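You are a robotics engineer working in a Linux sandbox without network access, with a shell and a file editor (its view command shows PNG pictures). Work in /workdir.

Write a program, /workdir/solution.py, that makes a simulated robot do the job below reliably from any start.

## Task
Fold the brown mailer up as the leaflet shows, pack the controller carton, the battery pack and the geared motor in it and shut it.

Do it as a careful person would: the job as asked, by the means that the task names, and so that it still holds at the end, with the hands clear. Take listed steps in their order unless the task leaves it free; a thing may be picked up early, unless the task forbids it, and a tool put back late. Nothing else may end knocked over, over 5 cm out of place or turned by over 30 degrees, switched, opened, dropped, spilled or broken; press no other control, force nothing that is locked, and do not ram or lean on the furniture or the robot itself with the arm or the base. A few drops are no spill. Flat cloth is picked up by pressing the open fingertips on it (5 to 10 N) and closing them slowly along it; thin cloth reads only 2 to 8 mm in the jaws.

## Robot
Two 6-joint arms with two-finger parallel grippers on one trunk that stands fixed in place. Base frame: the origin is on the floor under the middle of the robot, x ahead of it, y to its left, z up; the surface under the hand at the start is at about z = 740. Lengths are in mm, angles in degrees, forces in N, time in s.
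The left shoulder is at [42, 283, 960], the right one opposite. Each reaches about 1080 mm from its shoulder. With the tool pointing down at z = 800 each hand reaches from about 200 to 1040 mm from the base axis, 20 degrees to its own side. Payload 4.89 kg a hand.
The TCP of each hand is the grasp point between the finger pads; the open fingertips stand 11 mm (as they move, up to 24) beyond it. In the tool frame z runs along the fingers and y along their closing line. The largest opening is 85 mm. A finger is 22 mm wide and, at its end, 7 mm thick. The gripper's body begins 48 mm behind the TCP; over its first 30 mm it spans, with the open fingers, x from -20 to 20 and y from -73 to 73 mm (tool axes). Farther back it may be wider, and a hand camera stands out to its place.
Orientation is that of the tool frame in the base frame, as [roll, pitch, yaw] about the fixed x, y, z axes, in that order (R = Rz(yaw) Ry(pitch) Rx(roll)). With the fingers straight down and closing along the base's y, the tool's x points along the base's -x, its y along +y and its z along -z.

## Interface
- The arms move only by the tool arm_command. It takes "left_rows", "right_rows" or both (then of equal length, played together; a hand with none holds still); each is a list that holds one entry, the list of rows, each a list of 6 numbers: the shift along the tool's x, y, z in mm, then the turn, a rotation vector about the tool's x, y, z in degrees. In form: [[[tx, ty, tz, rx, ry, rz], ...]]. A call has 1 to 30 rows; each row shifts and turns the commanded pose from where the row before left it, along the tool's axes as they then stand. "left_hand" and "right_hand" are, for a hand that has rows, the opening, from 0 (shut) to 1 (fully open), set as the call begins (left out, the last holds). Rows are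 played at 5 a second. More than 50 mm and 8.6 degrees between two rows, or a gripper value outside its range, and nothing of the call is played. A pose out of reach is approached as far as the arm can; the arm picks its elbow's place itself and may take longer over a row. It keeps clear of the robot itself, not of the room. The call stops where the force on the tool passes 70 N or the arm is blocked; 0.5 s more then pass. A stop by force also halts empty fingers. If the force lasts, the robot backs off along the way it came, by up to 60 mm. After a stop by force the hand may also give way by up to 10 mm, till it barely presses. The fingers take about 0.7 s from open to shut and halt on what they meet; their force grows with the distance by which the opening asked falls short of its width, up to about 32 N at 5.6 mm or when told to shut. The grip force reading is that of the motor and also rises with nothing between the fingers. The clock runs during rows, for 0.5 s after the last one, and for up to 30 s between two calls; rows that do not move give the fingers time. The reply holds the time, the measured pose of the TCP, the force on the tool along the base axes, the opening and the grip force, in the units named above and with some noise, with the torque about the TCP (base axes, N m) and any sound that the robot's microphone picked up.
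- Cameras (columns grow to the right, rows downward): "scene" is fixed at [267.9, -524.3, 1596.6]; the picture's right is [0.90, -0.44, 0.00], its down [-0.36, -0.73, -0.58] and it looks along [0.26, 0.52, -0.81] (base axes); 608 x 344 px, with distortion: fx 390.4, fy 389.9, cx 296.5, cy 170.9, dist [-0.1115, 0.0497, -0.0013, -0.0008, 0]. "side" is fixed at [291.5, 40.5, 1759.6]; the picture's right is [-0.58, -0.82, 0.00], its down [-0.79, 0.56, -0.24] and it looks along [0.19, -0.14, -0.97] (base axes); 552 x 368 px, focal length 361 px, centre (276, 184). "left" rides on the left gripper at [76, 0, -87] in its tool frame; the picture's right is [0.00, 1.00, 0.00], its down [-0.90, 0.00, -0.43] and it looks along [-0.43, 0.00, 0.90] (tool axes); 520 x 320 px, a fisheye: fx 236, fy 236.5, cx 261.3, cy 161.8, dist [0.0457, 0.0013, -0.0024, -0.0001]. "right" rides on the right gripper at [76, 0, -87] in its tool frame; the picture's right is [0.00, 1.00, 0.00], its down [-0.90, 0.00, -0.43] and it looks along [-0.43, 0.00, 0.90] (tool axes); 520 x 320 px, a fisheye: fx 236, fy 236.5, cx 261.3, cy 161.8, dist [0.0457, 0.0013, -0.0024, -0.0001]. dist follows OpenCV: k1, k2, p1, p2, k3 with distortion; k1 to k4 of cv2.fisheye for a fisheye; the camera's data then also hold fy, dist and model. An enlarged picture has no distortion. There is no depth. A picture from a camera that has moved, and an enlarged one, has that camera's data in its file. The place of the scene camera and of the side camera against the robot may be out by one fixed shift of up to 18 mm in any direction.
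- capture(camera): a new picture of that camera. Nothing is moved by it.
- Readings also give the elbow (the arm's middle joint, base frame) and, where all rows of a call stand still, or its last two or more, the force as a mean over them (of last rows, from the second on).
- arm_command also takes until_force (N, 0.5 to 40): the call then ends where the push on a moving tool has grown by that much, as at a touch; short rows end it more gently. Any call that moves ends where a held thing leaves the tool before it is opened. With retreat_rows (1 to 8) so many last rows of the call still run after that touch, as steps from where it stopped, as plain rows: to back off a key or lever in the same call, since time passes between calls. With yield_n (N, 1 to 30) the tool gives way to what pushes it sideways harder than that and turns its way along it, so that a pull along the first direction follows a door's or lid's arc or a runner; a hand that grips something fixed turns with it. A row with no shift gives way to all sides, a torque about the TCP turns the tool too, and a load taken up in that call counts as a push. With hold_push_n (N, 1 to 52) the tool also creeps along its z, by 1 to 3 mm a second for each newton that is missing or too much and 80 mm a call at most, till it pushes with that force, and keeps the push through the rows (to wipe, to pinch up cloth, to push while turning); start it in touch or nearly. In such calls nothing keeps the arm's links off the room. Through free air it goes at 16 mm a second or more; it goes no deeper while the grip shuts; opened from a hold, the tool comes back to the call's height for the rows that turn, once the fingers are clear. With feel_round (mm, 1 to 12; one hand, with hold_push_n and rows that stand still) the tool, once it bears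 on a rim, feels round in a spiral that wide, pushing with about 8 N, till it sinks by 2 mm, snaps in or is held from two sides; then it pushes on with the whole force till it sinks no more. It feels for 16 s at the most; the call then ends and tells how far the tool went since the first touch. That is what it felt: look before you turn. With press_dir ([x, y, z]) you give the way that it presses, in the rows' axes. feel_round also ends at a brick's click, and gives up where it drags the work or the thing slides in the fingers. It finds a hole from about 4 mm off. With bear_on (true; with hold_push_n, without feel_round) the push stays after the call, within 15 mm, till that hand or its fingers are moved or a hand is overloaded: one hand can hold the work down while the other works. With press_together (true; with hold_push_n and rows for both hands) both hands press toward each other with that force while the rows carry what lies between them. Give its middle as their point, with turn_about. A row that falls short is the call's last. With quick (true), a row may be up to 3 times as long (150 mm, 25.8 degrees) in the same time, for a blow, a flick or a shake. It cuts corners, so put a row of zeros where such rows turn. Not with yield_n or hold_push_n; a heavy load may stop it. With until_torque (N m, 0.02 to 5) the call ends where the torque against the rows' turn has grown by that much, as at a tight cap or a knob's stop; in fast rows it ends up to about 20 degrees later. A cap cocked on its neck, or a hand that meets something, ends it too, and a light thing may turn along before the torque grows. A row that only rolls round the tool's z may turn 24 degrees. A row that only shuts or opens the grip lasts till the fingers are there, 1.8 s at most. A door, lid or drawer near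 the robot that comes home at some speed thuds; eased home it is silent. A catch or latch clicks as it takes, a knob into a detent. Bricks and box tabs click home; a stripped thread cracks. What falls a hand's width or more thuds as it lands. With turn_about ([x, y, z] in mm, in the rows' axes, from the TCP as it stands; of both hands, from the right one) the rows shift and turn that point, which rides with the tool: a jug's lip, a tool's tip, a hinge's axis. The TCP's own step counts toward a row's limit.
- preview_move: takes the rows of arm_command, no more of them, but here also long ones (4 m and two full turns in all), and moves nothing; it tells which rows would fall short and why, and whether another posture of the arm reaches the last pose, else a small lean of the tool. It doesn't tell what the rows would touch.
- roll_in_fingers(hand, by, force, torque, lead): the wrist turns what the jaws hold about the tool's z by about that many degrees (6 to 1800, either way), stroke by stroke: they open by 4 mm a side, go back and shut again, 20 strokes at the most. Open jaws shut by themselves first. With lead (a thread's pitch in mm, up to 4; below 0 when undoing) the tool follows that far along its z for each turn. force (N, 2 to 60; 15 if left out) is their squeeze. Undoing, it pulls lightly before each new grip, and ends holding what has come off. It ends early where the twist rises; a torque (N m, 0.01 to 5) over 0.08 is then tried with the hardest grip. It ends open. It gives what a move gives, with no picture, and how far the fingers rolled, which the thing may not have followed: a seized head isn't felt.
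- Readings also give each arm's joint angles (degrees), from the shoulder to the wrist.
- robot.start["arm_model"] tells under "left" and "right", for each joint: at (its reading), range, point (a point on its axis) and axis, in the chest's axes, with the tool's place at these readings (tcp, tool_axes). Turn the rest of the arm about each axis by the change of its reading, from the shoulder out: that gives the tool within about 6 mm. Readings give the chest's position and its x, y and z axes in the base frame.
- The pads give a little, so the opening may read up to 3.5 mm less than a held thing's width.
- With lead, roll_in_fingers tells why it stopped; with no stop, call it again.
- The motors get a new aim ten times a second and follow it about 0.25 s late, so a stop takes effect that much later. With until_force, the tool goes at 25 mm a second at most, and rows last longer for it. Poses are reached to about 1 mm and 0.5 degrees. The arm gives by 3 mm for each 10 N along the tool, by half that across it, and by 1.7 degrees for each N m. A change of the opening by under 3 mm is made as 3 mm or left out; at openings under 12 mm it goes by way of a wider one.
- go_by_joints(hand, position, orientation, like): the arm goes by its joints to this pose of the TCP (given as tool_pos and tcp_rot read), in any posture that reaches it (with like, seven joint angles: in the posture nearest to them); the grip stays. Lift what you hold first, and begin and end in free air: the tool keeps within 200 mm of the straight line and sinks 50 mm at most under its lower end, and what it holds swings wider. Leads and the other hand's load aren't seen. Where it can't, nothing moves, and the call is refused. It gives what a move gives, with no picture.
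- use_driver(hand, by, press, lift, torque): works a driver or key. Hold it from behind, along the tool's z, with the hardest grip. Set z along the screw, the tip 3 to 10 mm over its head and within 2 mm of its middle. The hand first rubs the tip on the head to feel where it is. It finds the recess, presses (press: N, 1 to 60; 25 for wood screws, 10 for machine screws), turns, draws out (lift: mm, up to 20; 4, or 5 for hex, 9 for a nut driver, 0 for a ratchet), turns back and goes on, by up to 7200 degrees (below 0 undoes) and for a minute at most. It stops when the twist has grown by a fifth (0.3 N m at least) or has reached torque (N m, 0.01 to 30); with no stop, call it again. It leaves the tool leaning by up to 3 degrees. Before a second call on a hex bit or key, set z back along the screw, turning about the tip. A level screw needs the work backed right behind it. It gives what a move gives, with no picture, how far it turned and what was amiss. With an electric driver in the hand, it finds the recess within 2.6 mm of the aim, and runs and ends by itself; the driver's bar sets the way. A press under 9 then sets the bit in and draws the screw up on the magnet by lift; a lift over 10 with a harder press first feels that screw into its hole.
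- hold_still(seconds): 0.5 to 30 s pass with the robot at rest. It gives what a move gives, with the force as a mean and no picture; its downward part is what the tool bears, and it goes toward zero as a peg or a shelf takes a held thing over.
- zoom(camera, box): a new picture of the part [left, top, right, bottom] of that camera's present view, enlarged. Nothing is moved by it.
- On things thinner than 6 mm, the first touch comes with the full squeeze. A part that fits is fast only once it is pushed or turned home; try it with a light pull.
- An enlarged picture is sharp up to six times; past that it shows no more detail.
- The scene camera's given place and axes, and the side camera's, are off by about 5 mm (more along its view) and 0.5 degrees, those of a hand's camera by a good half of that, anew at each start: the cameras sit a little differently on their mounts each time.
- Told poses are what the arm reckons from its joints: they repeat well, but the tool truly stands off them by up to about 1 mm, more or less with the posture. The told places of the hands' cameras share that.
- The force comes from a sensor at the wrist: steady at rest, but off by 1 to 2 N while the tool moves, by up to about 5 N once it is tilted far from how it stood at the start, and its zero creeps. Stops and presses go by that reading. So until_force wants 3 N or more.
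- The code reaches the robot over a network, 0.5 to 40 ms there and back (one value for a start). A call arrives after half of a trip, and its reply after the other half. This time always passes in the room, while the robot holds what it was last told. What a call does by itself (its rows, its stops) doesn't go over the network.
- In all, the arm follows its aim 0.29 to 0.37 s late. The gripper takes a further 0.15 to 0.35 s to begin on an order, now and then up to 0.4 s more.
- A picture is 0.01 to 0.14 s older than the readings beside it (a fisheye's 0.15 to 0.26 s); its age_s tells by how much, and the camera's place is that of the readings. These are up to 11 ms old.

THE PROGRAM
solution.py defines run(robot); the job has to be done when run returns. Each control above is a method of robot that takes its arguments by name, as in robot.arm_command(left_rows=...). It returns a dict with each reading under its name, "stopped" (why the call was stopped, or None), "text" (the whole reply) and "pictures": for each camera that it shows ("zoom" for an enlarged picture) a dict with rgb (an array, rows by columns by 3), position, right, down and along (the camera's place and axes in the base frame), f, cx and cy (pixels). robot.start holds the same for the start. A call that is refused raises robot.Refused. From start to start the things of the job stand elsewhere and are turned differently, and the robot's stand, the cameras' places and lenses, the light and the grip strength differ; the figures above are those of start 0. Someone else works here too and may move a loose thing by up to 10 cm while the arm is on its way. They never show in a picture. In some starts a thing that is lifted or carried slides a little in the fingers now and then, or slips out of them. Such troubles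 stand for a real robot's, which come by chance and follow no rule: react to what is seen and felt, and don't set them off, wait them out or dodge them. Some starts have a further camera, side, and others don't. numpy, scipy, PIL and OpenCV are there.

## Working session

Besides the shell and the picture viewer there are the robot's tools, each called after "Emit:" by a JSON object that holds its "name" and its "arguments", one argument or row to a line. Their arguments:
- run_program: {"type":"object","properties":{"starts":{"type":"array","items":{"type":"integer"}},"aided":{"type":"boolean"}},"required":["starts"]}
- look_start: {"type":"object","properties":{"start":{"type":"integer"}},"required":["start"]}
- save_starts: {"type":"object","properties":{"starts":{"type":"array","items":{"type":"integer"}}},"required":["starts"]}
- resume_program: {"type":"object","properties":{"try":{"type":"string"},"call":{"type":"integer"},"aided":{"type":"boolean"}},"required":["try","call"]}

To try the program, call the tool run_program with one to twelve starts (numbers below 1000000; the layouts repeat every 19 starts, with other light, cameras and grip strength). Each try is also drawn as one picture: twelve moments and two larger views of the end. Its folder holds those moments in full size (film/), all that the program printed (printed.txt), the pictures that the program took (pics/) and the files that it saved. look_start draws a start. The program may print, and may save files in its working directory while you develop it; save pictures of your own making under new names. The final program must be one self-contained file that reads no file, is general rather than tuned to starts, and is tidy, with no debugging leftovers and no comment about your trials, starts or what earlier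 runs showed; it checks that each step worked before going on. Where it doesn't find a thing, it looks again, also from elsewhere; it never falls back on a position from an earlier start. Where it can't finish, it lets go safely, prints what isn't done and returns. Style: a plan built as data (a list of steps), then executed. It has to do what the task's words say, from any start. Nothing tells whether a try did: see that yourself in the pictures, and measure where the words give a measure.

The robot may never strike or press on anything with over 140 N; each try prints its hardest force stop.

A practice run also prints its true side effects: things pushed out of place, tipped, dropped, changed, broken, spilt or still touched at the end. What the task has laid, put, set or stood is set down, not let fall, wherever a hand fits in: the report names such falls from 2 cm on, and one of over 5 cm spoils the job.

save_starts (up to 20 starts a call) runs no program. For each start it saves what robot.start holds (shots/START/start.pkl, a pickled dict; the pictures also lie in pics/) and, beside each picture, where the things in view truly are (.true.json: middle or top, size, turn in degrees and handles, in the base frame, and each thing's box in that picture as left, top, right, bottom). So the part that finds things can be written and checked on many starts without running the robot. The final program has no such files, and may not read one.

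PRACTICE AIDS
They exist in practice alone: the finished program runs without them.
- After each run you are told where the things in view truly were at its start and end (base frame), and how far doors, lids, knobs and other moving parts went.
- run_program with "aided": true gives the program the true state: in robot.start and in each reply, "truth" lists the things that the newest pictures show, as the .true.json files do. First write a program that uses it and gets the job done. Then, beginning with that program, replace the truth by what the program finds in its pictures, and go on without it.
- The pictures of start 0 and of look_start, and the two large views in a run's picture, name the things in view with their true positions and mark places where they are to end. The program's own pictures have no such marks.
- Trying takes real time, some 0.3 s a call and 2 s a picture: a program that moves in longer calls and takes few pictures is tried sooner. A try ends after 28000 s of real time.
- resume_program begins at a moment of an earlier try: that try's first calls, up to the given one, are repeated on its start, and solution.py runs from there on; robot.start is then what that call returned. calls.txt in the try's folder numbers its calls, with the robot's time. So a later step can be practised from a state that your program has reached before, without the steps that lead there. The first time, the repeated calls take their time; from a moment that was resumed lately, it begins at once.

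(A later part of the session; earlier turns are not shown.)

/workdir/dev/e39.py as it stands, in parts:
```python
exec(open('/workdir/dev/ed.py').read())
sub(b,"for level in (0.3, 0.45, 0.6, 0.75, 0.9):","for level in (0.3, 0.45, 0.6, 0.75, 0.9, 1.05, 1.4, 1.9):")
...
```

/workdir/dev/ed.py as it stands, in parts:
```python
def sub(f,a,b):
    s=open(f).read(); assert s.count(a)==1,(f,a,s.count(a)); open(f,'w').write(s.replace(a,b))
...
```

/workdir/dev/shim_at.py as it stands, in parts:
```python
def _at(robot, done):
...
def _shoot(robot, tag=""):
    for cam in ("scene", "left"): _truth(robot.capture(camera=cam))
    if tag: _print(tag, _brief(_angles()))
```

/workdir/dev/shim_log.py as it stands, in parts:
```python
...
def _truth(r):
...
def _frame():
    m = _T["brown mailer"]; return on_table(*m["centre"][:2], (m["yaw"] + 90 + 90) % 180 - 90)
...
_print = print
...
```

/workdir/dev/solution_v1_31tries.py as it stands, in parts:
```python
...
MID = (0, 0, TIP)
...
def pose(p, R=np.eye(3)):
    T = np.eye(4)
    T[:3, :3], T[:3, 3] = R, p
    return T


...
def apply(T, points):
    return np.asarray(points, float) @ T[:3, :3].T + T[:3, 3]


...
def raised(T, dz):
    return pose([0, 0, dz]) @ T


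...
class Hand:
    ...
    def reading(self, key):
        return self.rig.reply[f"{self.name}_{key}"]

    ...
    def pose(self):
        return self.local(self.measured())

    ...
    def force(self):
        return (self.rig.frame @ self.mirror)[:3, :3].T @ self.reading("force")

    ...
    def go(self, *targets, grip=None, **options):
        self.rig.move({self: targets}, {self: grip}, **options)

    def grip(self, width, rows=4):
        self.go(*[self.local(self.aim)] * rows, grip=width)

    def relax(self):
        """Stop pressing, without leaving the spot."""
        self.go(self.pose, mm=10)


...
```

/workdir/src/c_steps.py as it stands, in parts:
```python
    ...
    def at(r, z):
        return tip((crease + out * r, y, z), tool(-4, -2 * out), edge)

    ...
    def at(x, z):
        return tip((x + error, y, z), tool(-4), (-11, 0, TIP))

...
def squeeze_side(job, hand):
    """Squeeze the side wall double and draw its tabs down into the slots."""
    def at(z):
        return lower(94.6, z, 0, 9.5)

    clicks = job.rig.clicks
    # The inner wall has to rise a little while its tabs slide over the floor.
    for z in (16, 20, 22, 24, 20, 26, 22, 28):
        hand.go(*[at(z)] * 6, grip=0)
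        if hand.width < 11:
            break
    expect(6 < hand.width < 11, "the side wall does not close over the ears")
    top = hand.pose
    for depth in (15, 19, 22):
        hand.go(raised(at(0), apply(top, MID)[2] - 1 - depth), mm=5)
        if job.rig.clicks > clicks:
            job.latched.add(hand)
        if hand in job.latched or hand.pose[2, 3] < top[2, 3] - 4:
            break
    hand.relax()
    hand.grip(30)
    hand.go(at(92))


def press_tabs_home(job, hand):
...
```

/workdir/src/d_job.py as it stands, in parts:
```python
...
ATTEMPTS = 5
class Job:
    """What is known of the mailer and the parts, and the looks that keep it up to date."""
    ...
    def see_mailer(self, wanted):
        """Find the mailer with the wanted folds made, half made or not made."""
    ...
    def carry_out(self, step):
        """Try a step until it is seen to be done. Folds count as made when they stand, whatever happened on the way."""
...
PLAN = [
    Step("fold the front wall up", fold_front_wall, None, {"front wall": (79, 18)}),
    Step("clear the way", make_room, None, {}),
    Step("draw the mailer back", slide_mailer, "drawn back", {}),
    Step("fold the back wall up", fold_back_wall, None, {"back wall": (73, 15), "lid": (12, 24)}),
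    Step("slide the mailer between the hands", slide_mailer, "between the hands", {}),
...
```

```bash
cd /workdir && cat src/a_core.py
```

```text
"""Fold the brown mailer, pack the carton, the battery pack and the motor into it, and shut it.

Poses are written in the mailer's frame: the origin is on the table under the middle of its floor,
X points to the lid and Z up. Each hand sees that frame with +Y on its own side, so that every
move is written once for both hands. Lengths are in mm, angles in degrees, forces in N.
"""
import math
import re
from collections import namedtuple
from contextlib import suppress

import cv2
import numpy as np
from scipy.spatial.transform import Rotation

TABLE = 740.0
X, Y, Z = np.eye(3)
TIP = 24.2                                  # shut fingertips beyond the TCP
MID = (0, 0, TIP)
CARD = 2.8


class Trouble(Exception):
    """A step did not go as planned."""


def expect(condition, complaint):
    if not condition:
        raise Trouble(complaint)


# ---------------------------------------------------------------- geometry

def cs(angle):
    return math.cos(math.radians(angle)), math.sin(math.radians(angle))


def rot(axis, angle):
    return cv2.Rodrigues(np.asarray(axis, float) * math.radians(angle))[0]


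def pose(p, R=np.eye(3)):
    T = np.eye(4)
    T[:3, :3], T[:3, 3] = R, p
    return T


def inv(T):
    return pose(-T[:3, :3].T @ T[:3, 3], T[:3, :3].T)


def apply(T, points):
    return np.asarray(points, float) @ T[:3, :3].T + T[:3, 3]


def hinge(p, axis, angle):
    R = rot(axis, angle)
    return pose(p - R @ p, R)


def on_table(x, y, yaw):
    return pose([x, y, TABLE], rot(Z, yaw))


def flat(T):
    """The x, y and yaw of a frame that lies on the table."""
    return np.array([T[0, 3], T[1, 3], math.degrees(math.atan2(T[1, 0], T[0, 0]))])


def raised(T, dz):
    return pose([0, 0, dz]) @ T


def row_between(A, B):
    D = inv(A) @ B
    return np.r_[D[:3, 3], Rotation.from_matrix(D[:3, :3]).as_rotvec(degrees=True)]


def heading(T):
    return math.degrees(math.atan2(-T[1, 0], -T[0, 0]))


def subdivide(A, targets, mm, degrees=8):
    """Poses from A through the targets, no two of them more than one row apart."""
    path, targets = [], list(targets)
    while targets:
        if abs(heading(targets[0]) - heading(A)) > 150:
            # The wrist can't turn through its back.
            targets.insert(0, pose((A + targets[0])[:3, 3] / 2, tool((heading(A) + heading(targets[0])) / 2)))
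        B = targets.pop(0)
        d = row_between(A, B)
        n = max(1, math.ceil(max(np.linalg.norm(d[:3]) / mm, np.linalg.norm(d[3:]) / degrees)))
        path += [A @ pose(d[:3] * k / n, rot(d[3:], k / n)) for k in range(1, n + 1)]
        A = B
    return path


def tool(yaw=0, lean_x=0, lean_y=0):
    """A tool that points down, turned by yaw, with its wrist leaning toward +X and +Y."""
    return rot(X, -lean_y) @ rot(Y, lean_x) @ rot(Z, yaw) @ np.diag([-1.0, 1, -1])


def tip_length(width):
    return math.sqrt(57.5 ** 2 - (width / 2 - 5.7) ** 2) - 33


def finger(which, width):
    """The inner tip edge of the finger on the tool's +y (1) or -y (-1) side, or their middle (0)."""
    return 0, which * width / 2, tip_length(width)


def tip(p, R, point=MID):
    """The TCP pose that brings a point of the tool to p."""
    return pose(p - R @ point, R)


# ---------------------------------------------------------------- the arms

class Hand:
    """One hand, moved by poses in its own view of the mailer's frame."""

    def __init__(self, rig, name, side):
        self.rig, self.name, self.side = rig, name, side
        self.mirror = np.diag([1.0, side, 1, 1])
        self.aim = self.measured()

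    def reading(self, key):
        return self.rig.reply[f"{self.name}_{key}"]

    def measured(self):
        turn = Rotation.from_euler("xyz", self.reading("tcp_rot"), degrees=True)
        return pose(self.reading("tool_pos"), turn.as_matrix())

    def world(self, T):
        return self.rig.frame @ self.mirror @ T @ self.mirror

    def local(self, T):
        return self.mirror @ inv(self.rig.frame) @ T @ self.mirror

    def beside(self, frame, T):
        """A pose that is written for another frame on the table, in the mailer's frame."""
        return self.local(frame) @ T

    @property
    def other(self):
        return self.rig.hands["left" if self.side < 0 else "right"]

    @property
    def pose(self):
        return self.local(self.measured())

    @property
    def force(self):
        return (self.rig.frame @ self.mirror)[:3, :3].T @ self.reading("force")

    @property
    def width(self):
        return self.reading("gripper_width")

    def distance(self, T):
        """How far a pose in the base frame is from the arm's upright first axis."""
        return math.hypot(T[0, 3] - 60, T[1, 3] - self.side * 420)

    def go(self, *targets, grip=None, **options):
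        self.rig.move({self: targets}, {self: grip}, **options)

    def grip(self, width, rows=4):
        self.go(*[self.local(self.aim)] * rows, grip=width)

    def relax(self):
        """Stop pressing, without leaving the spot."""
        self.go(self.pose, mm=10)


class Rig:
    """Plays paths on the two arms and keeps track of the poses that they were told."""

    def __init__(self, robot):
        self.robot, self.reply = robot, robot.start
        self.frame = on_table(0, 0, 0)
        self.hands = {name: Hand(self, name, side) for name, side in (("left", 1), ("right", -1))}
        self.clicks = 0

    def wait(self, seconds):
        self.reply = self.robot.hold_still(seconds=seconds)

    def move(self, targets, grips, mm=40, carrying=False, **options):
        paths = {hand: subdivide(hand.aim, [hand.world(T) for T in poses], mm) for hand, poses in targets.items()}
        interruptions = 0
        while any(paths.values()):
            count = min(30, max(map(len, paths.values())))
            self.play({hand: (path + [(path or [hand.aim])[-1]] * count)[:count] for hand, path in paths.items()},
                      grips, options)
            why = self.reply["stopped"] or ("out of reach" in self.reply["text"] and "a pose is out of reach")
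            if why:
                touched = "as much as was asked" in why
                last = {hand: hand.aim for hand in self.hands.values()}
                for hand in self.hands.values() if self.reply["stopped"] and not touched else paths:
                    hand.aim = hand.measured()
                if touched:
                    return
                interruptions += 1
                expect("left the tool" in why and not carrying and interruptions < 6, why)
                # Card that only slid off a finger: go on from the row that was cut short.
                count = int(re.search(r"row (\d+)", why).group(1)) - 1
                paths = {hand: subdivide(hand.aim, paths.get(hand, [])[count:] or [last[hand]], mm) for hand in last}
            else:
                paths = {hand: path[count:] for hand, path in paths.items()}
        self.settle(targets)

    def play(self, paths, grips, options):
        order = dict(options)
        for hand, path in paths.items():
            order[f"{hand.name}_rows"] = [[row_between(A, B).tolist() for A, B in zip([hand.aim] + path, path)]]
            if grips.get(hand) is not None:
                order[f"{hand.name}_hand"] = min(1.0, float(grips[hand]) / 85)
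        self.reply = self.robot.arm_command(**order)
        self.clicks += self.reply["text"].count("click")
        for hand, path in paths.items():
            hand.aim = path[-1]

    def settle(self, hands):
        """An unloaded hand that stays off its aim was given a new aim by the robot: adopt it."""
        def astray(hand):
            return np.linalg.norm(hand.force) < 4.5 and np.linalg.norm((hand.measured() - hand.aim)[:3, 3]) > 4
        if any(map(astray, hands)):
            self.wait(0.5)
            for hand in filter(astray, hands):
                hand.aim = hand.measured()
```

```bash
cd /workdir && cat src/d_job.py; cat dev/build.sh; cat dev/x_relock.py; cat dev/shim_at.py; cat dev/shim_log.py; cat dev/ed.py; cat dev/sh.sh
```

```text
# ---------------------------------------------------------------- the job

LOOKOUT = tip((0, 160, 310), tool(-90, 0, 22))
ABOVE = pose([20, 165, 350], tool())
HIGH = pose([0, 190, 470], tool(0, 4))
ATTEMPTS = 5


class Job:
    """What is known of the mailer and the parts, and the looks that keep it up to date."""

    def __init__(self, robot):
        self.rig = Rig(robot)
        self.state = np.zeros(31)
        self.expected = dict.fromkeys(FOLDS, (0, 15))
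        self.places = {}
        self.parts = {}
        self.latched = set()
        self.carried = None
        self.attempt = 0

    @property
    def mailer(self):
        return on_table(*self.state[PLACE])

    @property
    def folds(self):
        return dict(zip(FOLDS, self.state[ANGLES]))

    @property
    def lid_opening(self):
        return 180 - self.folds["back wall"] - self.folds["lid"]

    def choose_places(self):
        """Where to slide the mailer: first clear of what stands behind it, then where both hands reach all round."""
        x, y, yaw = flat(self.mailer)
        table_front = apply(self.mailer, [(-121, 112, 0), (-121, -112, 0), (-54, 227, 0), (-54, -227, 0)])[:, 0].min()
        x, y = x - np.clip((x - 330) / 4, 30, 80), np.clip(0.8 * y, -75, 75)
        work_x = max(np.clip(x, 440, 540), table_front + 55)
        leeway = np.clip(1.1 * (610 - work_x), 20, 90)
        self.places = {"drawn back": on_table(x, y, np.clip(yaw, -18, 18)),
                       "between the hands": on_table(work_x, np.clip(y, -leeway, leeway), 0)}

    def in_the_way(self, place):
        """Whether a part that lies there would touch the mailer, or be awkward to reach behind it."""
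        found, drawn, work = map(flat, (self.mailer, *self.places.values()))
        for start, end, length in ((found, drawn, 340), (drawn, work, 290)):
            for share in np.linspace(0.1, 1, 10):
                x, y, _ = apply(inv(on_table(*start + share * (end - start))), place[:3, 3])
                if -110 < x < 110 and abs(y) < 270 or 0 < x < length and abs(y) < 185:
                    return True
        return False

    def free_spot(self, part):
        here = self.parts[part][:3, 3]
        side = np.sign(apply(inv(self.mailer), here)[1])
        x, y, _ = flat(self.places["between the hands"])
        spots = [on_table(x + dx, y + side * dy, flat(self.parts[part])[2])
                 for dx in (-40, 20, 80, 140, 200) for dy in (290, 340, 390, 440)]
        spots = [spot for spot in spots
                 if not self.in_the_way(spot) and abs((spot - self.mailer)[1, 3]) < 520
                 and all(np.linalg.norm((spot - at)[:2, 3]) > 110 for other, at in self.parts.items() if other != part)]
        expect(spots, f"there is no room for the {part.name}")
        return min(spots, key=lambda spot: np.linalg.norm(spot[:3, 3] - here))

    def hand_at_front(self):
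        """The hand that the front wall is turned to."""
        _, y, yaw = flat(self.mailer)
        return self.rig.hands["right" if yaw + 0.05 * y > 0 else "left"]

    def hand_for(self, part):
        return self.rig.hands["left" if (self.parts[part] - self.mailer)[1, 3] > 0 else "right"]

    def is_packed(self, part):
        return lies_in(self.mailer, self.parts[part])

    def is_berthed(self, part):
        y = apply(inv(self.mailer), self.parts[part][:3, 3])[1]
        return self.is_packed(part) and abs(y - part.berth) < part.play + 2 * self.attempt ** 2

    def is_crowded(self, part):
        """Whether the open hand would meet the standing walls or the lid on its way down to a part outside them."""
        knuckles = apply(inv(self.mailer) @ self.parts[part], [-76 * Y, 0 * Y, 76 * Y])
        return (self.folds["left wall top"] > 45 and not self.is_packed(part)
                and any(-80 < x < 150 and abs(y) < (110 if x < 60 else 135) for x, y, _ in knuckles))

    @property
    def station(self):
        x, y, _ = flat(self.rig.frame)
        return on_table(np.clip(x, 430, 640), np.clip(y, -100, 100), 0)

    def stand_back(self, stance=LOOKOUT, station=None, grip=0):
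        hands, station = self.rig.hands.values(), self.station if station is None else station
        self.rig.move({hand: [hand.beside(station, stance)] * 3 for hand in hands}, dict.fromkeys(hands, grip))

    def look(self, *hands):
        self.rig.wait(0.5)
        names = [hand.name for hand in hands] or self.rig.hands
        return [View(name, self.rig.robot.capture(camera=name)["pictures"][name]) for name in names]

    def look_from(self, stance, station=None):
        self.stand_back(stance, station)
        return self.look()

    def survey(self):
        """Find the flat blank, and learn from it how the two cameras sit on their mounts."""
        for x in (430, 620, 520, 430):
            views = self.look_from(HIGH, on_table(x, 0, 0))
            self.state, agreement = settle_on_card(views, search_table(views, self.state), np.zeros(16), MOUNT_SPREAD)
            if agreement > 0.6:
                self.rig.frame = self.mailer
                views += self.look_from(ABOVE) + self.look_from(LOOKOUT)
                guess = np.r_[self.state[PLACE], np.zeros(28)]
                self.state, agreement = fit_edges(views, self.state, guess, np.r_[30, 30, 15, np.zeros(16), MOUNT_SPREAD])
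                if agreement > 0.85:
                    self.rig.frame = self.mailer
                    self.choose_places()
                    return self.find_parts(PARTS, views[:2])
            self.state[:] = 0
        raise Trouble("the flat mailer is not to be found")

    def see_mailer(self, wanted):
        """Find the mailer with the wanted folds made, half made or not made."""
        before, _ = np.array([self.expected[fold] for fold in FOLDS]).T
        after, slack = np.array([wanted.get(fold, self.expected[fold]) for fold in FOLDS]).T
        for attempt, shift in enumerate(((0, 0, 0), (0, 0, 0), (-40, 0, 50), (0, 0, 0))):
            views, fits = self.look_from(pose(shift) @ LOOKOUT), []
            for share in (1, 0.5, 0) if wanted else (1,):
                guess = np.r_[flat(self.rig.frame), before + share * (after - before), self.state[19:]]
                spread = np.where((share < 1) & (abs(after - before) > 5), 10, slack / 3 + 3 * (attempt > 1))
                state, agreement = settle_on_card(views, search_table(views, guess) if attempt % 2 else guess, spread)
                fits.append((overlap(views, state) + 30 * (share == 1), agreement, state))
            _, agreement, state = max(fits, key=lambda fit: fit[0])
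            if agreement > 0.7:
                self.state = state
                self.rig.frame = self.mailer
                return
        raise Trouble("the mailer is not to be made out")

    def spot(self, parts, views):
        """Note where these parts are in the pictures. Returns those that are not in them."""
        def doubt(sighting):
            part, frame, misfit = sighting
            return misfit + min(0.5, np.linalg.norm((frame - self.parts.get(part, frame))[:2, 3]) / 600)

        seen = [sighting for view in views for sighting in sightings(view, self.state[MOUNT[view.name]], self.mailer)]
        best = {part: frame for part, frame, _ in sorted(seen, key=doubt, reverse=True) if part in parts}
        self.parts.update(best)
        return [part for part in parts if part not in best]

    def search_parts(self, parts, views):
        """Look from elsewhere for the parts that these pictures don't show. Returns those that stay unseen."""
        x, y, _ = flat(self.station)
        missing = self.spot(parts, views)
        for dx, dy in ((50, 0), (-20, 110), (-20, -110), (130, 0)):
            if missing:
                missing = self.spot(missing, self.look_from(HIGH, on_table(x + dx, y / 2 + dy, 0)))
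        self.stand_back()
        return missing

    def find_parts(self, parts, views=()):
        missing = self.search_parts(parts, views)
        expect(not missing, "not to be found: " + ", ".join(part.name for part in missing))

    def let_go(self):
        """Put down or release whatever is held, and draw both hands back along their fingers."""
        for hand in [*self.rig.hands.values()] * 2:
            with suppress(Trouble, self.rig.robot.Refused):
                if hand.pose[2, 3] < 270:
                    hand.relax()
                    if self.carried and self.carried[0] is hand and hand.width > self.carried[1].width - 6:
                        set_down(self)
                    if 1.5 < hand.width < 20:
                        hand.grip(hand.width + 22)
                    back = hand.pose @ pose([0, 0, -70])
                    hand.go(back, mm=25)
                    hand.go(back, back, raised(back, max(0, 280 - back[2, 3])), grip=85, mm=25)
        self.carried = None
        with suppress(Trouble, self.rig.robot.Refused):
            self.stand_back(grip=85)

    def faults(self, step):
        """What the last look shows to be amiss after a step."""
        faults = [f"the {fold} stands at {self.folds[fold]:.0f} degrees"
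                  for fold, (angle, slack) in step.folds.items() if abs(self.folds[fold] - angle) > slack + 3]
        if step.subject in self.places and max(abs(flat(inv(self.places[step.subject]) @ self.mailer)) / (25, 25, 8)) > 1:
            faults.append("the mailer has not arrived")
        return faults

    def carry_out(self, step):
        """Try a step until it is seen to be done. Folds count as made when they stand, whatever happened on the way."""
        for self.attempt in range(ATTEMPTS):
            troubles = []
            try:
                step.action(self, self.rig.hands.get(step.subject, step.subject))
            except (Trouble, self.rig.robot.Refused) as trouble:
                troubles.append(trouble)
                self.let_go()
            self.see_mailer(step.folds)
            faults = self.faults(step)
            for complaint in troubles + faults:
                print(f"{step.name}: {complaint}")
            if not faults and (step.folds or not troubles):
                self.expected.update(step.folds)
                return
        raise Trouble(f"{ATTEMPTS} attempts have failed")


def ears(side, slack):
    return {f"{side} front ear": (87, slack), f"{side} back ear": (87, slack)}


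def locked(side, walls, slack):
    return {f"{side} outer wall": (89.5, 3), f"{side} wall top": (92.5, 3), f"{side} inner wall": (86.5, 3),
            "front wall": (walls, slack), "back wall": (walls, slack), **ears(side, 3)}


# Each step names the folds that it leaves behind: their angle, and by how much they may be off.
Step = namedtuple("Step", "name action subject folds")
PLAN = [
    Step("fold the front wall up", fold_front_wall, None, {"front wall": (79, 18)}),
    Step("clear the way", make_room, None, {}),
    Step("draw the mailer back", slide_mailer, "drawn back", {}),
    Step("fold the back wall up", fold_back_wall, None, {"back wall": (73, 15), "lid": (12, 24)}),
    Step("slide the mailer between the hands", slide_mailer, "between the hands", {}),
    Step("fold the right ears in", fold_ears, "right", ears("right", 27)),
    Step("fold the left ears in", fold_ears, "left", ears("left", 27)),
    Step("crease the left side", crease_side, "left", {"left outer wall": (42, 15)}),
    Step("lock the left side wall", lock_first_side, "left", {**locked("left", 87, 6), "lid": (-28, 30)}),
    Step("press the left tabs home", press_tabs_home, "left", {}),
    Step("lock the right side wall", lock_second_side, "right", locked("right", 89, 3)),
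    Step("press the right tabs home", press_tabs_home, "right", {}),
    Step("pack the controller carton", pack, CARTON, {}),
    Step("pack the battery pack", pack, BATTERY, {}),
    Step("pack the geared motor", pack, MOTOR, {}),
    Step("check the contents", check_contents, None, {}),
    Step("fold the left wing in", fold_wing, "left", {"left lid wing": (88, 21), "lid": (-17, 30)}),
    Step("fold the right wing in", fold_wing, "right", {"right lid wing": (88, 21)}),
    Step("fold the tuck flap", fold_tuck_flap, "left", {"tuck flap": (51, 18)}),
    Step("shut the lid", shut_lid, "left", {"lid": (91, 6), "tuck flap": (88, 15), "back wall": (91, 3)}),
    Step("press the lid home", press_lid_home, "left", {}),
]


def run(robot):
    job, remaining = Job(robot), list(PLAN)
    try:
        job.survey()
        while remaining:
            job.carry_out(remaining[0])
            remaining.pop(0)
        print("The mailer is packed and shut.")
    except Exception as trouble:
        job.let_go()
        print(f"Stopped: {trouble}. Not done: {', '.join(step.name for step in remaining)}.")
#!/bin/bash
# build.sh [shim ...]
cd /workdir; cat src/a_core.py src/b_eyes.py src/c_steps.py src/d_job.py > solution.py
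for s in "$@"; do cat dev/$s.py >> solution.py; done
python -m py_compile solution.py


_sq = squeeze_side; _n = {"right": 0}
def squeeze_side(job, hand):
    if _n.get(hand.name) == 0:
        _n[hand.name] = 1
        hand.go(*[lower(94.6, 19, 0, 9.5)] * 6, grip=0); hand.relax(); hand.grip(30); hand.go(lower(94.6, 92, 0, 9.5)); return
    _sq(job, hand)
def run(robot):
    job = _at(robot, "crease the left side"); L, R = job.rig.hands.values()
    job.see_mailer(PLAN[8].folds)
    first = [1]
    global ATTEMPTS; ATTEMPTS = 2
    def act(job, hand):
        if first: first.pop(); return
        lock_first_side(job, hand)
    for step in [PLAN[8]._replace(action=act)] + PLAN[9:12]:
        try: job.carry_out(step); _shoot(robot, step.name)
        except Trouble: return


def _at(robot, done):
    job = Job(robot); rig = job.rig; _truth(robot.start)
    for step in PLAN:
        job.expected.update(step.folds)
        if step.name == done: break
    for h in rig.hands.values(): h.aim[:3, :3] = (h.mirror @ LOOKOUT @ h.mirror)[:3, :3]
    _shoot(robot)
    rig.frame = _frame(); job.state[:3] = flat(rig.frame); job.state[ANGLES] = [job.expected[f][0] for f in FOLDS]
    job.places = {"drawn back": rig.frame, "between the hands": rig.frame}
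    return job
def _shoot(robot, tag=""):
    for cam in ("scene", "left"): _truth(robot.capture(camera=cam))
    if tag: _print(tag, _brief(_angles()))



# ======================= dev: logging
import sys, pickle, time as _time
np.set_printoptions(precision=1, suppress=True, linewidth=200)
_log = open("log.txt", "w"); _T = {}; _looks = []
def log(*a): print(*a, file=_log, flush=True)
def _truth(r):
    T = {t["name"].replace("brown mailer ", ""): t for t in r.get("truth", [])}
    if T:
        _T.update(T); ex = _frame()[:3, 0] if "brown mailer" in _T else X
        def slope(names, sg):
            v = [np.array(T[n]["axis"]) for n in names if n in T]; v = [x * np.sign(x[2]) for x in v if abs(x[2]) > .2]
            return float(np.mean([math.degrees(math.atan2(x[2], sg * x @ ex)) for x in v])) if v else None
        for w, sg in (("back", 1), ("front", -1)):
            b = slope([f"left {w} ear", f"right {w} ear"], sg)
            if b is not None and w + " wall" not in T: _T[w + " wall"] = {"now": b}
        b = slope(["left lid wing", "right lid wing"], 1)
        if b is not None and "lid" not in T and "back wall" in _T: _T["lid"] = {"now": b - _T["back wall"]["now"]}
    return T
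def _frame():
    m = _T["brown mailer"]; return on_table(*m["centre"][:2], (m["yaw"] + 90 + 90) % 180 - 90)
def _angles(): return {n: t["now"] for n, t in _T.items() if "now" in t}
def _brief(a): return " ".join(f"{''.join(w[0] for w in n.split())}={v:.0f}" for n, v in sorted(a.items()) if abs(v) >= 2)
_play = Rig.play
def _logged(self, paths, grips, options):
    _play(self, paths, grips, options); r = self.reply; T = _truth(r); f = sys._getframe(1)
    while f.f_code.co_name in ("move", "go", "grip", "relax", "pinch", "carry"): f = f.f_back
    self.n = getattr(self, "n", 0) + 1; o = f"{r['time']:.0f} {f.f_code.co_name}:{f.f_lineno}"
    for h in self.hands.values():
        if h in paths or np.linalg.norm(h.force) > 6:
            p = apply(h.pose, (0, 0, tip_length(h.width))); e = (h.pose - h.local(h.aim))[:3, 3]
            o += " %s(%.0f,%.0f,%.0f)" % (h.name[0].upper() if h in paths else h.name[0], *p) + (" e%.0f,%.0f,%.0f" % tuple(e) if np.abs(e).max() > 1.5 else "")
            o += (" F%.0f,%.0f,%.0f" % tuple(h.force) if np.abs(h.force).max() > 3 else "") + f" w{h.width:.1f}"
    if T and "brown mailer" in _T:
        a = {n: v for n, v in _angles().items() if abs(v - _logged.last.get(n, 0)) >= 2}; _logged.last.update(a)
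        o += " | " + " ".join(f"{''.join(w[0] for w in n.split())}={v:.0f}" for n, v in sorted(a.items()))
        d = flat(inv(self.frame) @ _frame())
        if np.abs(d).max() > 1.6 or _T["brown mailer"]["tilt"] > 1: o += " @%.0f,%.0f,%.0f t%d" % (*d, _T["brown mailer"]["tilt"])
    extra = [x[:400 if "reach" in x else 90] for x in r["text"].split("\n") if "reach" in x or not x.startswith(("left", "right", "chest", "time", "stops so"))]
    log(o, *extra)
_logged.last = {}
Rig.play = _logged
_carry_out = Job.carry_out
def _co(self, step):
    log("==", step.name); return _carry_out(self, step)
Job.carry_out = _co
_print = print
def print(*a, **k):
    _print(*a, **k)
    if not k: log("!!", *a)
def _keep(tag, pics, job, **more):
    _looks.append(dict(tag=tag, truth=dict(_T), pics=[dict(p, rgb=cv2.imencode(".png", p["rgb"])[1]) for p in pics], **more))
    pickle.dump(_looks, open("looks.pkl", "wb"))
def sub(f,a,b):
    s=open(f).read(); assert s.count(a)==1,(f,a,s.count(a)); open(f,'w').write(s.replace(a,b))
def between(f,a,b,new):
    s=open(f).read(); i=s.index(a); j=s.index(b,i); open(f,'w').write(s[:i]+new+s[j:])
a='/workdir/src/a_core.py'; b='/workdir/src/b_eyes.py'; c='/workdir/src/c_steps.py'; d='/workdir/src/d_job.py'
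#!/bin/bash
cut -c1-170 /workdir/runs/$1*/log.txt | sed 's/lock_first_side/lfs/; s/lock_second_side/lss/; s/squeeze_side/sq/; s/wrap_side/wr/; s/uncurl_side/un/; s/get_under_side/gus/' | sed -E 's/ [lr]\([^)]*\) e\S+ F\S+ w\S+//' | grep -E "$2"
```

```bash
cd /workdir && ls runs | tail -20; cat dev/x.py; cat dev/sq.py; dev/sh.sh 087 '.' | tail -40
```

```text
080_start90417
081_start731001
081_start731002
081_start731003
081_start731004
081_start731005
081_start731006
081_start731007
081_start731008
081_start731009
081_start731010
081_start731011
081_start90417
082_start731004
082_start731011
083_start731011
084_start731004
085_start731004
086_start731004
087_start731004


def run(robot):
    job = Job(robot); rig = job.rig; _truth(robot.start); _shoot(robot, "start")
    rig.frame = _frame(); L, R = rig.hands.values()
    def tell(tag): _print(tag, apply(L.pose, MID)[2].round(1), L.force.round(), L.width, L.reading("grip_force"), rig.clicks)
    tell("0")
    for w in (7.5,):
        L.grip(w, 6); tell(f"grip {w}"); _shoot(robot, "eased")
        top = L.pose
        for depth in (12, 15, 19, 22):
            L.go(raised(top, -1 - depth), mm=5); tell(depth)
            if rig.clicks: break
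        L.relax(); _shoot(robot, "end")
import re,sys,glob
for d in sorted(sum((glob.glob('/workdir/runs/'+p+'*') for p in sys.argv[1:]),[])):
    try: L=open(d+'/log.txt').read().split('\n')
    except: continue
    A={}; out=[]; cur=None
    for l in L:
        before=dict(A)
        if '|' in l:
            for k,v in re.findall(r' (\w+)=(-?\d+)',l.split('|')[1]): A[k]=int(v)
        if 'squeeze_side' not in l: cur=None; continue
        m=re.search(r' ([LR])\((\S+),(\S+),(\S+)\)( e\S+)?( F\S+)? w(\S+)',l); s=m.group(1).lower()
        ez=int(m.group(5).split(',')[-1]) if m.group(5) else 0; F=m.group(6).split(',')[-1] if m.group(6) else '0'
        if float(m.group(7))<11 and ez<8 and cur is None: cur=[f"{s}:{A.get(s+'wt')}/{A.get(s+'iw')} z{m.group(4)}"]; out.append(cur)
        elif cur is not None and ez>=5 and float(m.group(7))<11: cur.append(f"{m.group(4)}/{F}{'C' if 'click' in l else ''}")
    print(d.split('/')[-1][:14].ljust(15),' ; '.join(' '.join(c) for c in out))
345 run:1450 L(2,90,16) w9.1 | bw=82 fw=86 lbe=90 lfe=90 liw=111 low=90 lwt=69 rbe=88 rfe=88 row=5
346 run:1453 L(2,89,9) e1,-1,6 F-2,1,12 w9.1 | 
347 run:1453 L(3,89,6) e1,-0,6 F-1,-1,13 w9.1 | 
348 run:1453 L(3,89,3) e1,-1,7 F-1,-1,15 w9.1 | 
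349 run:1453 L(3,89,3) e1,-1,10 F-2,0,22 w9.1 | 
350 run:1455 L(3,89,4) w9.1 | 
```

```bash
cd /workdir && dev/sh.sh 086 'sq|lfs|!!|==' | head -70; grep -n "" runs/081_start731004/calls.txt | sed -n 150,205p | cut -c1-150
```

```text
== lock the left side wall
!! lock the left side wall: the left outer wall stands at 54 degrees
!! lock the left side wall: the left wall top stands at 5 degrees
!! lock the left side wall: the left inner wall stands at 5 degrees
!! lock the left side wall: the back wall stands at 72 degrees
407 lfs:767 R(1,91,95) w30.0 |  @2,3,0 t0
410 lfs:768 L(5,90,74) w76.1 |  @2,3,0 t0
411 lfs:769 L(6,90,66) e2,-0,3 F0,1,7 w76.8 |  @2,3,0 t0
413 lfs:770 L(4,89,62) e2,-1,2 F-1,1,4 w53.5 | bw=83 fw=90 @2,3,0 t0
414 lfs:771 L(2,89,55) e2,-1,2 F-1,-0,5 w36.0 | bw=89 fw=92 low=45 @2,3,0 t0
416 lfs:772 R(1,91,20) w30.0 |  @2,3,0 t0
418 lfs:773 R(1,90,20) w3.1 | rbe=87 @2,3,0 t0
419 lfs:774 L(-23,90,140) e2,0,-0 w34.8 | rbe=89 rfe=89
420 lfs:777 R(1,90,19) e0,-0,15 F-9,3,38 w2.9 | 
421 lfs:777 R(1,90,18) e0,-1,17 F-11,4,43 w2.9 | 
422 lfs:777 R(1,90,16) e0,-1,18 F-11,4,46 w2.9 | bw=92
423 lfs:777 R(1,89,16) e0,-1,21 F-12,5,54 w2.9 | 
436 lfs:783 L(-13,-11,16) e2,-0,1 w0.0 | lbe=88 @3,1,0 t0
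438 lfs:784 L(-13,-11,5) e2,0,20 F-10,3,52 w0.0 |  @3,1,0 t0
440 lfs:785 R(2,89,16) w3.1 |  @3,1,0 t0
440 lfs:791 R(3,89,16) e0,1,-4 F6,-1,-4 w3.1 |  @3,1,0 t0
441 lfs:791 R(2,90,17) e-0,1,-7 F6,-2,-12 w3.1 |  @3,1,0 t0
442 lfs:791 R(2,90,20) e-0,1,-8 F5,0,-15 w2.9 | bw=89 fw=88 lbe=86 @3,1,0 t0
443 lfs:791 R(2,90,21) e-1,1,-9 F6,-0,-17 w3.1 |  @3,1,0 t0
444 lfs:791 R(1,90,22) e-1,1,-9 F5,0,-23 w3.1 | fw=86 @3,1,0 t0
445 lfs:792 R(1,90,22) w2.9 | bw=87 @3,1,0 t0
449 lfs:793 L(-8,199,170) e2,-1,0 w0.0 |  @3,-0,0 t0
452 lfs:795 L(2,255,47) e2,-1,-1 w55.2 |  @3,-0,0 t0
454 lfs:796 L(3,194,71) e3,-0,0 w55.2 |  @3,-0,0 t0
464 sq:708 L(3,90,16) e3,-0,0 w9.1 | liw=120 lwt=60 @4,-0,0 t0
465 sq:714 L(3,90,15) e2,-0,15 F-8,4,33 w9.1 |  @4,-0,0 t0
466 sq:714 L(3,90,15) e2,-0,18 F-11,6,47 w9.1 |  @4,-0,0 t0
467 sq:714 L(3,90,15) e2,-0,21 F-12,7,54 w9.1 |  @4,-0,0 t0
468 sq:719 L(5,89,14) e2,-0,-0 w9.1 | liw=117 lwt=63 @5,-1,-1 t0
470 sq:720 L(5,89,16) e2,-1,0 w30.0 | liw=111 lwt=56 @5,-1,-1 t0
471 sq:721 L(1,89,93) w30.0 | lbe=86 lfe=86 liw=68 low=52 lwt=30 @3,1,0 t0
473 lfs:798 R(2,90,22) w30.0 | bw=72 fw=80 rbe=85 rfe=87 @3,-0,0 t0
474 lfs:799 R(1,91,111) w30.0 |  @3,-0,0 t0
!! lock the left side wall: the left outer wall stands at 50 degrees
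!! lock the left side wall: the left wall top stands at 57 degrees
!! lock the left side wall: the left inner wall stands at 48 degrees
!! lock the left side wall: the back wall stands at 72 degrees
150:150 266.0 s arm_command
151:151 267.4 s arm_command
152:152 269.9 s hold_still
153:153 272.0 s arm_command
154:154 273.1 s arm_command
155:155 275.9 s arm_command
156:156 279.4 s arm_command
157:157 280.4 s hold_still
158:158 280.4 s capture
159:159 280.4 s capture
160:160 284.4 s arm_command
161:161 287.0 s arm_command
162:162 288.3 s arm_command
163:163 289.9 s arm_command
164:164 291.6 s arm_command
165:165 293.1 s arm_command
166:166 295.1 s arm_command
167:167 296.4 s arm_command
168:168 297.8 s arm_command
169:169 302.2 s arm_command
170:170 304.0 s arm_command
171:171 306.5 s hold_still
172:172 308.0 s arm_command
173:173 311.0 s arm_command
174:174 313.3 s arm_command
175:175 314.3 s arm_command
176:176 315.4 s arm_command
177:177 316.4 s arm_command
178:178 317.5 s arm_command
179:179 318.3 s arm_command
180:180 319.2 s arm_command
181:181 320.4 s arm_command
182:182 324.1 s arm_command
183:183 326.6 s arm_command
184:184 328.6 s arm_command
185:185 330.3 s arm_command
186:186 332.5 s arm_command
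187:187 334.2 s arm_command
188:188 335.9 s arm_command
189:189 336.9 s arm_command
190:190 338.8 s arm_command
191:191 340.2 s arm_command
192:192 341.1 s arm_command
193:193 341.9 s arm_command
194:194 343.2 s arm_command
195:195 345.2 s arm_command
196:196 346.3 s arm_command
197:197 348.3 s arm_command
198:198 349.6 s arm_command
199:199 353.0 s arm_command
200:200 354.1 s hold_still
201:201 354.1 s capture
202:202 354.1 s capture
203:203 358.1 s arm_command
204:204 360.7 s arm_command
205:205 362.6 s arm_command
```

```bash
cd /workdir && cat > dev/x.py <<'EOF'


def run(robot):
    job = Job(robot); rig = job.rig; _truth(robot.start); _shoot(robot, "start")
    rig.frame = _frame(); L, R = rig.hands.values()
    def tell(tag): _print(tag, apply(L.pose, MID)[2].round(1), L.force.round(), L.width, L.reading("grip_force"), rig.clicks)
    tell("0")
    for w in (3.2, 0, 4, 0, 4.6, 0, 5.3, 0, 6, 0, 4.6):
        L.grip(w, 6); tell(f"grip {w}")
    top = L.pose
    for depth in (12, 15, 19, 22):
        L.go(raised(top, -1 - depth), mm=5); tell(depth)
        if rig.clicks: break
    L.relax(); _shoot(robot, "end")
EOF
dev/build.sh shim_log shim_eyes shim_at x
```

```text
(no output)
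```

Emit:
{"name": "resume_program", "arguments": {
  "try": "081_start731004",
  "call": 194,
  "aided": true
}}

```text
start 731004: the program ran to its end; ended at 370 s after 20 calls; force stops 0; side effects: kit mailer right front ear is still touched; kit mailer right back ear is still touched; kit mailer left side is still touched; kit mailer left inner is still touched; picture: runs/088_start731004/film.png
truly, at the start (base frame, mm): brown mailer middle [360.0, 31.0, 741.0], turned -108.0 degrees; controller carton middle [416.0, -311.0, 749.0], turned 142.0 degrees; brown mailer inside top [363.0, 30.0, 743.0], turned -108.0 degrees; battery pack middle [534.0, 186.0, 749.0], turned 161.0 degrees; geared motor middle [345.0, 326.0, 749.0], turned 52.0 degrees; brown mailer right lid wing middle [501.0, -125.0, 741.0], turned to 0.0 degrees (shut 90.0, open 0.0); brown mailer tuck flap middle [615.0, -49.0, 741.0], turned to -0.0 degrees (shut 90.0, open 0.0); leaflet middle [783.0, -31.0, 873.0], turned -92.0 degrees; brown mailer lid middle [533.0, -23.0, 741.0], turned to -0.0 degrees (shut 90.0, open 0.0); brown mailer right back ear middle [410.0, -107.0, 741.0], turned to 0.0 degrees (shut 90.0, open 0.0); brown mailer back wall middle [447.0, 4.0, 741.0], turned to -0.0 degrees (shut 90.0, open 0.0); brown mailer left lid wing middle [565.0, 78.0, 741.0], turned to 0.0 degrees (shut 90.0, open 0.0); brown mailer right outer wall middle [322.0, -89.0, 741.0], turned to -0.0 degrees (shut 90.0, open 0.0); brown mailer right wall top middle [311.0, -123.0, 741.0], turned to 0.0 degrees (shut 90.0, open 0.0); brown mailer left back ear middle [481.0, 115.0, 741.0], turned to 0.0 degrees (shut 90.0, open 0.0); brown mailer right inner wall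 middle [300.0, -157.0, 741.0], turned to 0.0 degrees (shut 90.0, open 0.0)
truly, at the end (base frame, mm): brown mailer middle [439.0, 25.0, 742.0], turned -91.0 degrees; controller carton middle [416.0, -311.0, 749.0], turned 142.0 degrees; brown mailer inside top [443.0, 25.0, 743.0], turned -91.0 degrees; battery pack middle [520.0, 315.0, 749.0], turned 161.0 degrees; geared motor middle [345.0, 326.0, 749.0], turned 52.0 degrees; brown mailer left outer wall middle [440.0, 118.0, 775.0], turned to 90.0 degrees (shut 90.0, open 0.0); brown mailer left inner wall middle [440.0, 112.0, 777.0], turned to 109.6 degrees (shut 90.0, open 0.0); brown mailer right front ear middle [403.0, -66.0, 774.0], turned to 88.3 degrees (shut 90.0, open 0.0); brown mailer left back ear middle [477.0, 114.0, 776.0], turned to 89.6 degrees (shut 90.0, open 0.0); brown mailer left front ear middle [405.0, 115.0, 775.0], turned to 89.6 degrees (shut 90.0, open 0.0); brown mailer left wall top middle [440.0, 114.0, 808.0], turned to 70.5 degrees (shut 90.0, open 0.0); brown mailer right back ear middle [475.0, -67.0, 776.0], turned to 88.2 degrees (shut 90.0, open 0.0); brown mailer right outer wall middle [437.0, -101.0, 744.0], turned to 5.3 degrees (shut 90.0, open 0.0); brown mailer right wall top middle [437.0, -137.0, 748.0], turned to 0.7 degrees (shut 90.0, open 0.0); brown mailer back wall middle [502.0, 24.0, 774.0], turned to 82.5 degrees (shut 90.0, open 0.0); brown mailer front wall middle [378.0, 25.0, 774.0], turned to 86.2 degrees (shut 90.0, open 0.0)
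truly, parts that move: brown mailer right lid wing turns from 90 (shut) to 0 (open) degrees: 0 at the start, 0 to 0 on the way, 0 at the end; brown mailer tuck flap turns from 90 (shut) to 0 (open) degrees: -0 at the start, -0 to -0 on the way, -0 at the end; brown mailer lid turns from 90 (shut) to 0 (open) degrees: -0 at the start, -0 to -0 on the way, -0 at the end; brown mailer right back ear turns from 90 (shut) to 0 (open) degrees: 0 at the start, 0 to 88.2 on the way, 88.2 at the end; brown mailer back wall turns from 90 (shut) to 0 (open) degrees: -0 at the start, -0 to 82.5 on the way, 82.5 at the end; brown mailer left lid wing turns from 90 (shut) to 0 (open) degrees: 0 at the start, 0 to 0 on the way, 0 at the end; brown mailer right outer wall turns from 90 (shut) to 0 (open) degrees: -0 at the start, -0 to 5.3 on the way, 5.3 at the end; brown mailer right wall top turns from 90 (shut) to 0 (open) degrees: 0 at the start, 0 to 0.7 on the way, 0.7 at the end
start bw=82 fw=86 lbe=90 lfe=90 liw=110 low=90 lwt=70 rbe=88 rfe=88 row=5
0 16.1 [-2.  0. -0.] 9.1 43.9 0
grip 3.2 16.5 [-1. -0. -0.] 9.1 22.6 0
grip 0 16.5 [-0.  0. -1.] 9.1 43.5 0
grip 4 16.4 [-0. -0. -0.] 9.1 23.2 0
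grip 0 16.4 [-1. -0. -0.] 9.1 43.5 0
grip 4.6 16.4 [-1. -0. -0.] 9.1 19.5 0
grip 0 16.4 [-1. -0. -1.] 9.1 43.7 0
grip 5.3 16.4 [-1. -0. -0.] 9.1 15.4 0
grip 0 16.3 [-0. -0. -0.] 9.1 43.6 0
grip 6 16.4 [-1. -0. -0.] 9.1 11.2 0
grip 0 16.3 [-0. -0. -0.] 9.1 44.1 0
grip 4.6 16.3 [-1. -0. -0.] 9.1 19.4 0
12 14.6 [-6.  3. 27.] 9.1 20.4 0
15 12.1 [-6.  4. 27.] 9.1 20.2 0
19 8.0 [-3.  5. 28.] 9.1 20.2 0
22 4.9 [-3.  4. 28.] 9.1 19.4 0
end bw=82 fw=86 lbe=90 lfe=90 liw=110 low=90 lwt=70 rbe=88 rfe=88 row=5
```

```bash
cd /workdir && cat > dev/e45.py <<'EOF'
exec(open('/workdir/dev/ed.py').read())
sub(c, '''        hand.go(raised(at(0), apply(top, MID)[2] - 1 - depth), mm=5)
        if job.rig.clicks > clicks:
            job.latched.add(hand)
        if hand in job.latched or hand.pose[2, 3] < top[2, 3] - 4:
            break
    hand.relax()
''', '''        hand.go(raised(at(0), apply(top, MID)[2] - 1 - depth), mm=5)
        if job.rig.clicks > clicks or hand.pose[2, 3] < top[2, 3] - 4:
            break
    else:
        # The finger on the outer wall has to slip. A very firm grip lets it do so only when it is eased.
        hand.grip(4, 6)
    if job.rig.clicks > clicks:
        job.latched.add(hand)
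    hand.relax()
''')
EOF
python dev/e45.py
cat > dev/x.py <<'EOF'


def run(robot):
    job = _at(robot, "crease the left side"); L, R = job.rig.hands.values()
    job.see_mailer({})
    global ATTEMPTS; ATTEMPTS = 2
    for step in PLAN[8:12]:
        try: job.carry_out(step); _shoot(robot, step.name)
        except Trouble: return
EOF
cp dev/x.py dev/x_lock.py
dev/build.sh shim_log shim_eyes shim_at x
```

```text
(no output)
```

Emit:
{"name": "resume_program", "arguments": {
  "try": "081_start731004",
  "call": 159,
  "aided": true
}}

```text
start 731004: the program ran to its end; ended at 425 s after 102 calls; force stops 0; side effects: none; picture: runs/089_start731004/film.png
truly, at the start (base frame, mm): brown mailer middle [360.0, 31.0, 741.0], turned -108.0 degrees; controller carton middle [416.0, -311.0, 749.0], turned 142.0 degrees; brown mailer inside top [363.0, 30.0, 743.0], turned -108.0 degrees; battery pack middle [534.0, 186.0, 749.0], turned 161.0 degrees; geared motor middle [345.0, 326.0, 749.0], turned 52.0 degrees; brown mailer right lid wing middle [501.0, -125.0, 741.0], turned to 0.0 degrees (shut 90.0, open 0.0); brown mailer tuck flap middle [615.0, -49.0, 741.0], turned to -0.0 degrees (shut 90.0, open 0.0); leaflet middle [783.0, -31.0, 873.0], turned -92.0 degrees; brown mailer lid middle [533.0, -23.0, 741.0], turned to -0.0 degrees (shut 90.0, open 0.0); brown mailer right back ear middle [410.0, -107.0, 741.0], turned to 0.0 degrees (shut 90.0, open 0.0); brown mailer back wall middle [447.0, 4.0, 741.0], turned to -0.0 degrees (shut 90.0, open 0.0); brown mailer left lid wing middle [565.0, 78.0, 741.0], turned to 0.0 degrees (shut 90.0, open 0.0); brown mailer right outer wall middle [322.0, -89.0, 741.0], turned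 to -0.0 degrees (shut 90.0, open 0.0); brown mailer right wall top middle [311.0, -123.0, 741.0], turned to 0.0 degrees (shut 90.0, open 0.0); brown mailer left back ear middle [481.0, 115.0, 741.0], turned to 0.0 degrees (shut 90.0, open 0.0); brown mailer right inner wall middle [300.0, -157.0, 741.0], turned to 0.0 degrees (shut 90.0, open 0.0)
truly, at the end (base frame, mm): brown mailer middle [440.0, 20.0, 741.0], turned -91.0 degrees; controller carton middle [416.0, -311.0, 749.0], turned 142.0 degrees; brown mailer inside top [444.0, 20.0, 743.0], turned -91.0 degrees; battery pack middle [520.0, 315.0, 749.0], turned 161.0 degrees; geared motor middle [345.0, 326.0, 749.0], turned 52.0 degrees; brown mailer right lid wing middle [525.0, -88.0, 857.0], turned to 0.0 degrees (shut 90.0, open 0.0); brown mailer left lid wing middle [531.0, 124.0, 857.0], turned to -0.4 degrees (shut 90.0, open 0.0); brown mailer tuck flap middle [569.0, 17.0, 932.0], turned to 0.5 degrees (shut 90.0, open 0.0); brown mailer left wall top middle [442.0, 110.0, 806.0], turned to 93.1 degrees (shut 90.0, open 0.0); brown mailer right wall top middle [437.0, -70.0, 806.0], turned to 92.8 degrees (shut 90.0, open 0.0); brown mailer lid middle [528.0, 18.0, 857.0], turned to -28.2 degrees (shut 90.0, open 0.0); brown mailer left outer wall middle [442.0, 114.0, 774.0], turned to 89.6 degrees (shut 90.0, open 0.0); brown mailer right outer wall middle [437.0, -73.0, 774.0], turned to 89.6 degrees (shut 90.0, open 0.0); brown mailer left inner wall middle [442.0, 106.0, 774.0], turned to 86.3 degrees (shut 90.0, open 0.0); brown mailer left front ear middle [409.0, 111.0, 773.0], turned to 89.5 degrees (shut 90.0, open 0.0); brown mailer right inner wall middle [438.0, -66.0, 774.0],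 turned to 86.5 degrees (shut 90.0, open 0.0)
truly, parts that move: brown mailer right lid wing turns from 90 (shut) to 0 (open) degrees: 0 at the start, 0 to 0.1 on the way, 0 at the end; brown mailer tuck flap turns from 90 (shut) to 0 (open) degrees: -0 at the start, -32.5 to 89.6 on the way, 0.5 at the end; brown mailer lid turns from 90 (shut) to 0 (open) degrees: -0 at the start, -54.8 to 25 on the way, -28.2 at the end; brown mailer right back ear turns from 90 (shut) to 0 (open) degrees: 0 at the start, -1.2 to 147.6 on the way, 89.5 at the end; brown mailer back wall turns from 90 (shut) to 0 (open) degrees: -0 at the start, -0.2 to 136.6 on the way, 89.1 at the end; brown mailer left lid wing turns from 90 (shut) to 0 (open) degrees: 0 at the start, -0.5 to 0.1 on the way, -0.4 at the end; brown mailer right outer wall turns from 90 (shut) to 0 (open) degrees: -0 at the start, -0 to 90.4 on the way, 89.6 at the end; brown mailer right wall top turns from 90 (shut) to 0 (open) degrees: 0 at the start, 0 to 99.7 on the way, 92.8 at the end
lock the left side wall bw=87 fw=87 lbe=90 lfe=90 liw=97 low=90 lwt=82 l=-28 rbe=85 rfe=87 row=5
press the left tabs home bw=88 fw=88 lbe=90 lfe=90 liw=86 low=90 lwt=93 l=-28 rbe=85 rfe=87 row=5
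lock the right side wall bw=89 fw=89 lbe=90 lfe=90 liw=86 low=90 lwt=93 l=-28 rbe=90 rfe=90 riw=98 row=90 rwt=82
press the right tabs home bw=89 fw=89 lbe=90 lfe=90 liw=86 low=90 lwt=93 l=-28 rbe=90 rfe=90 riw=86 row=90 rwt=93
```

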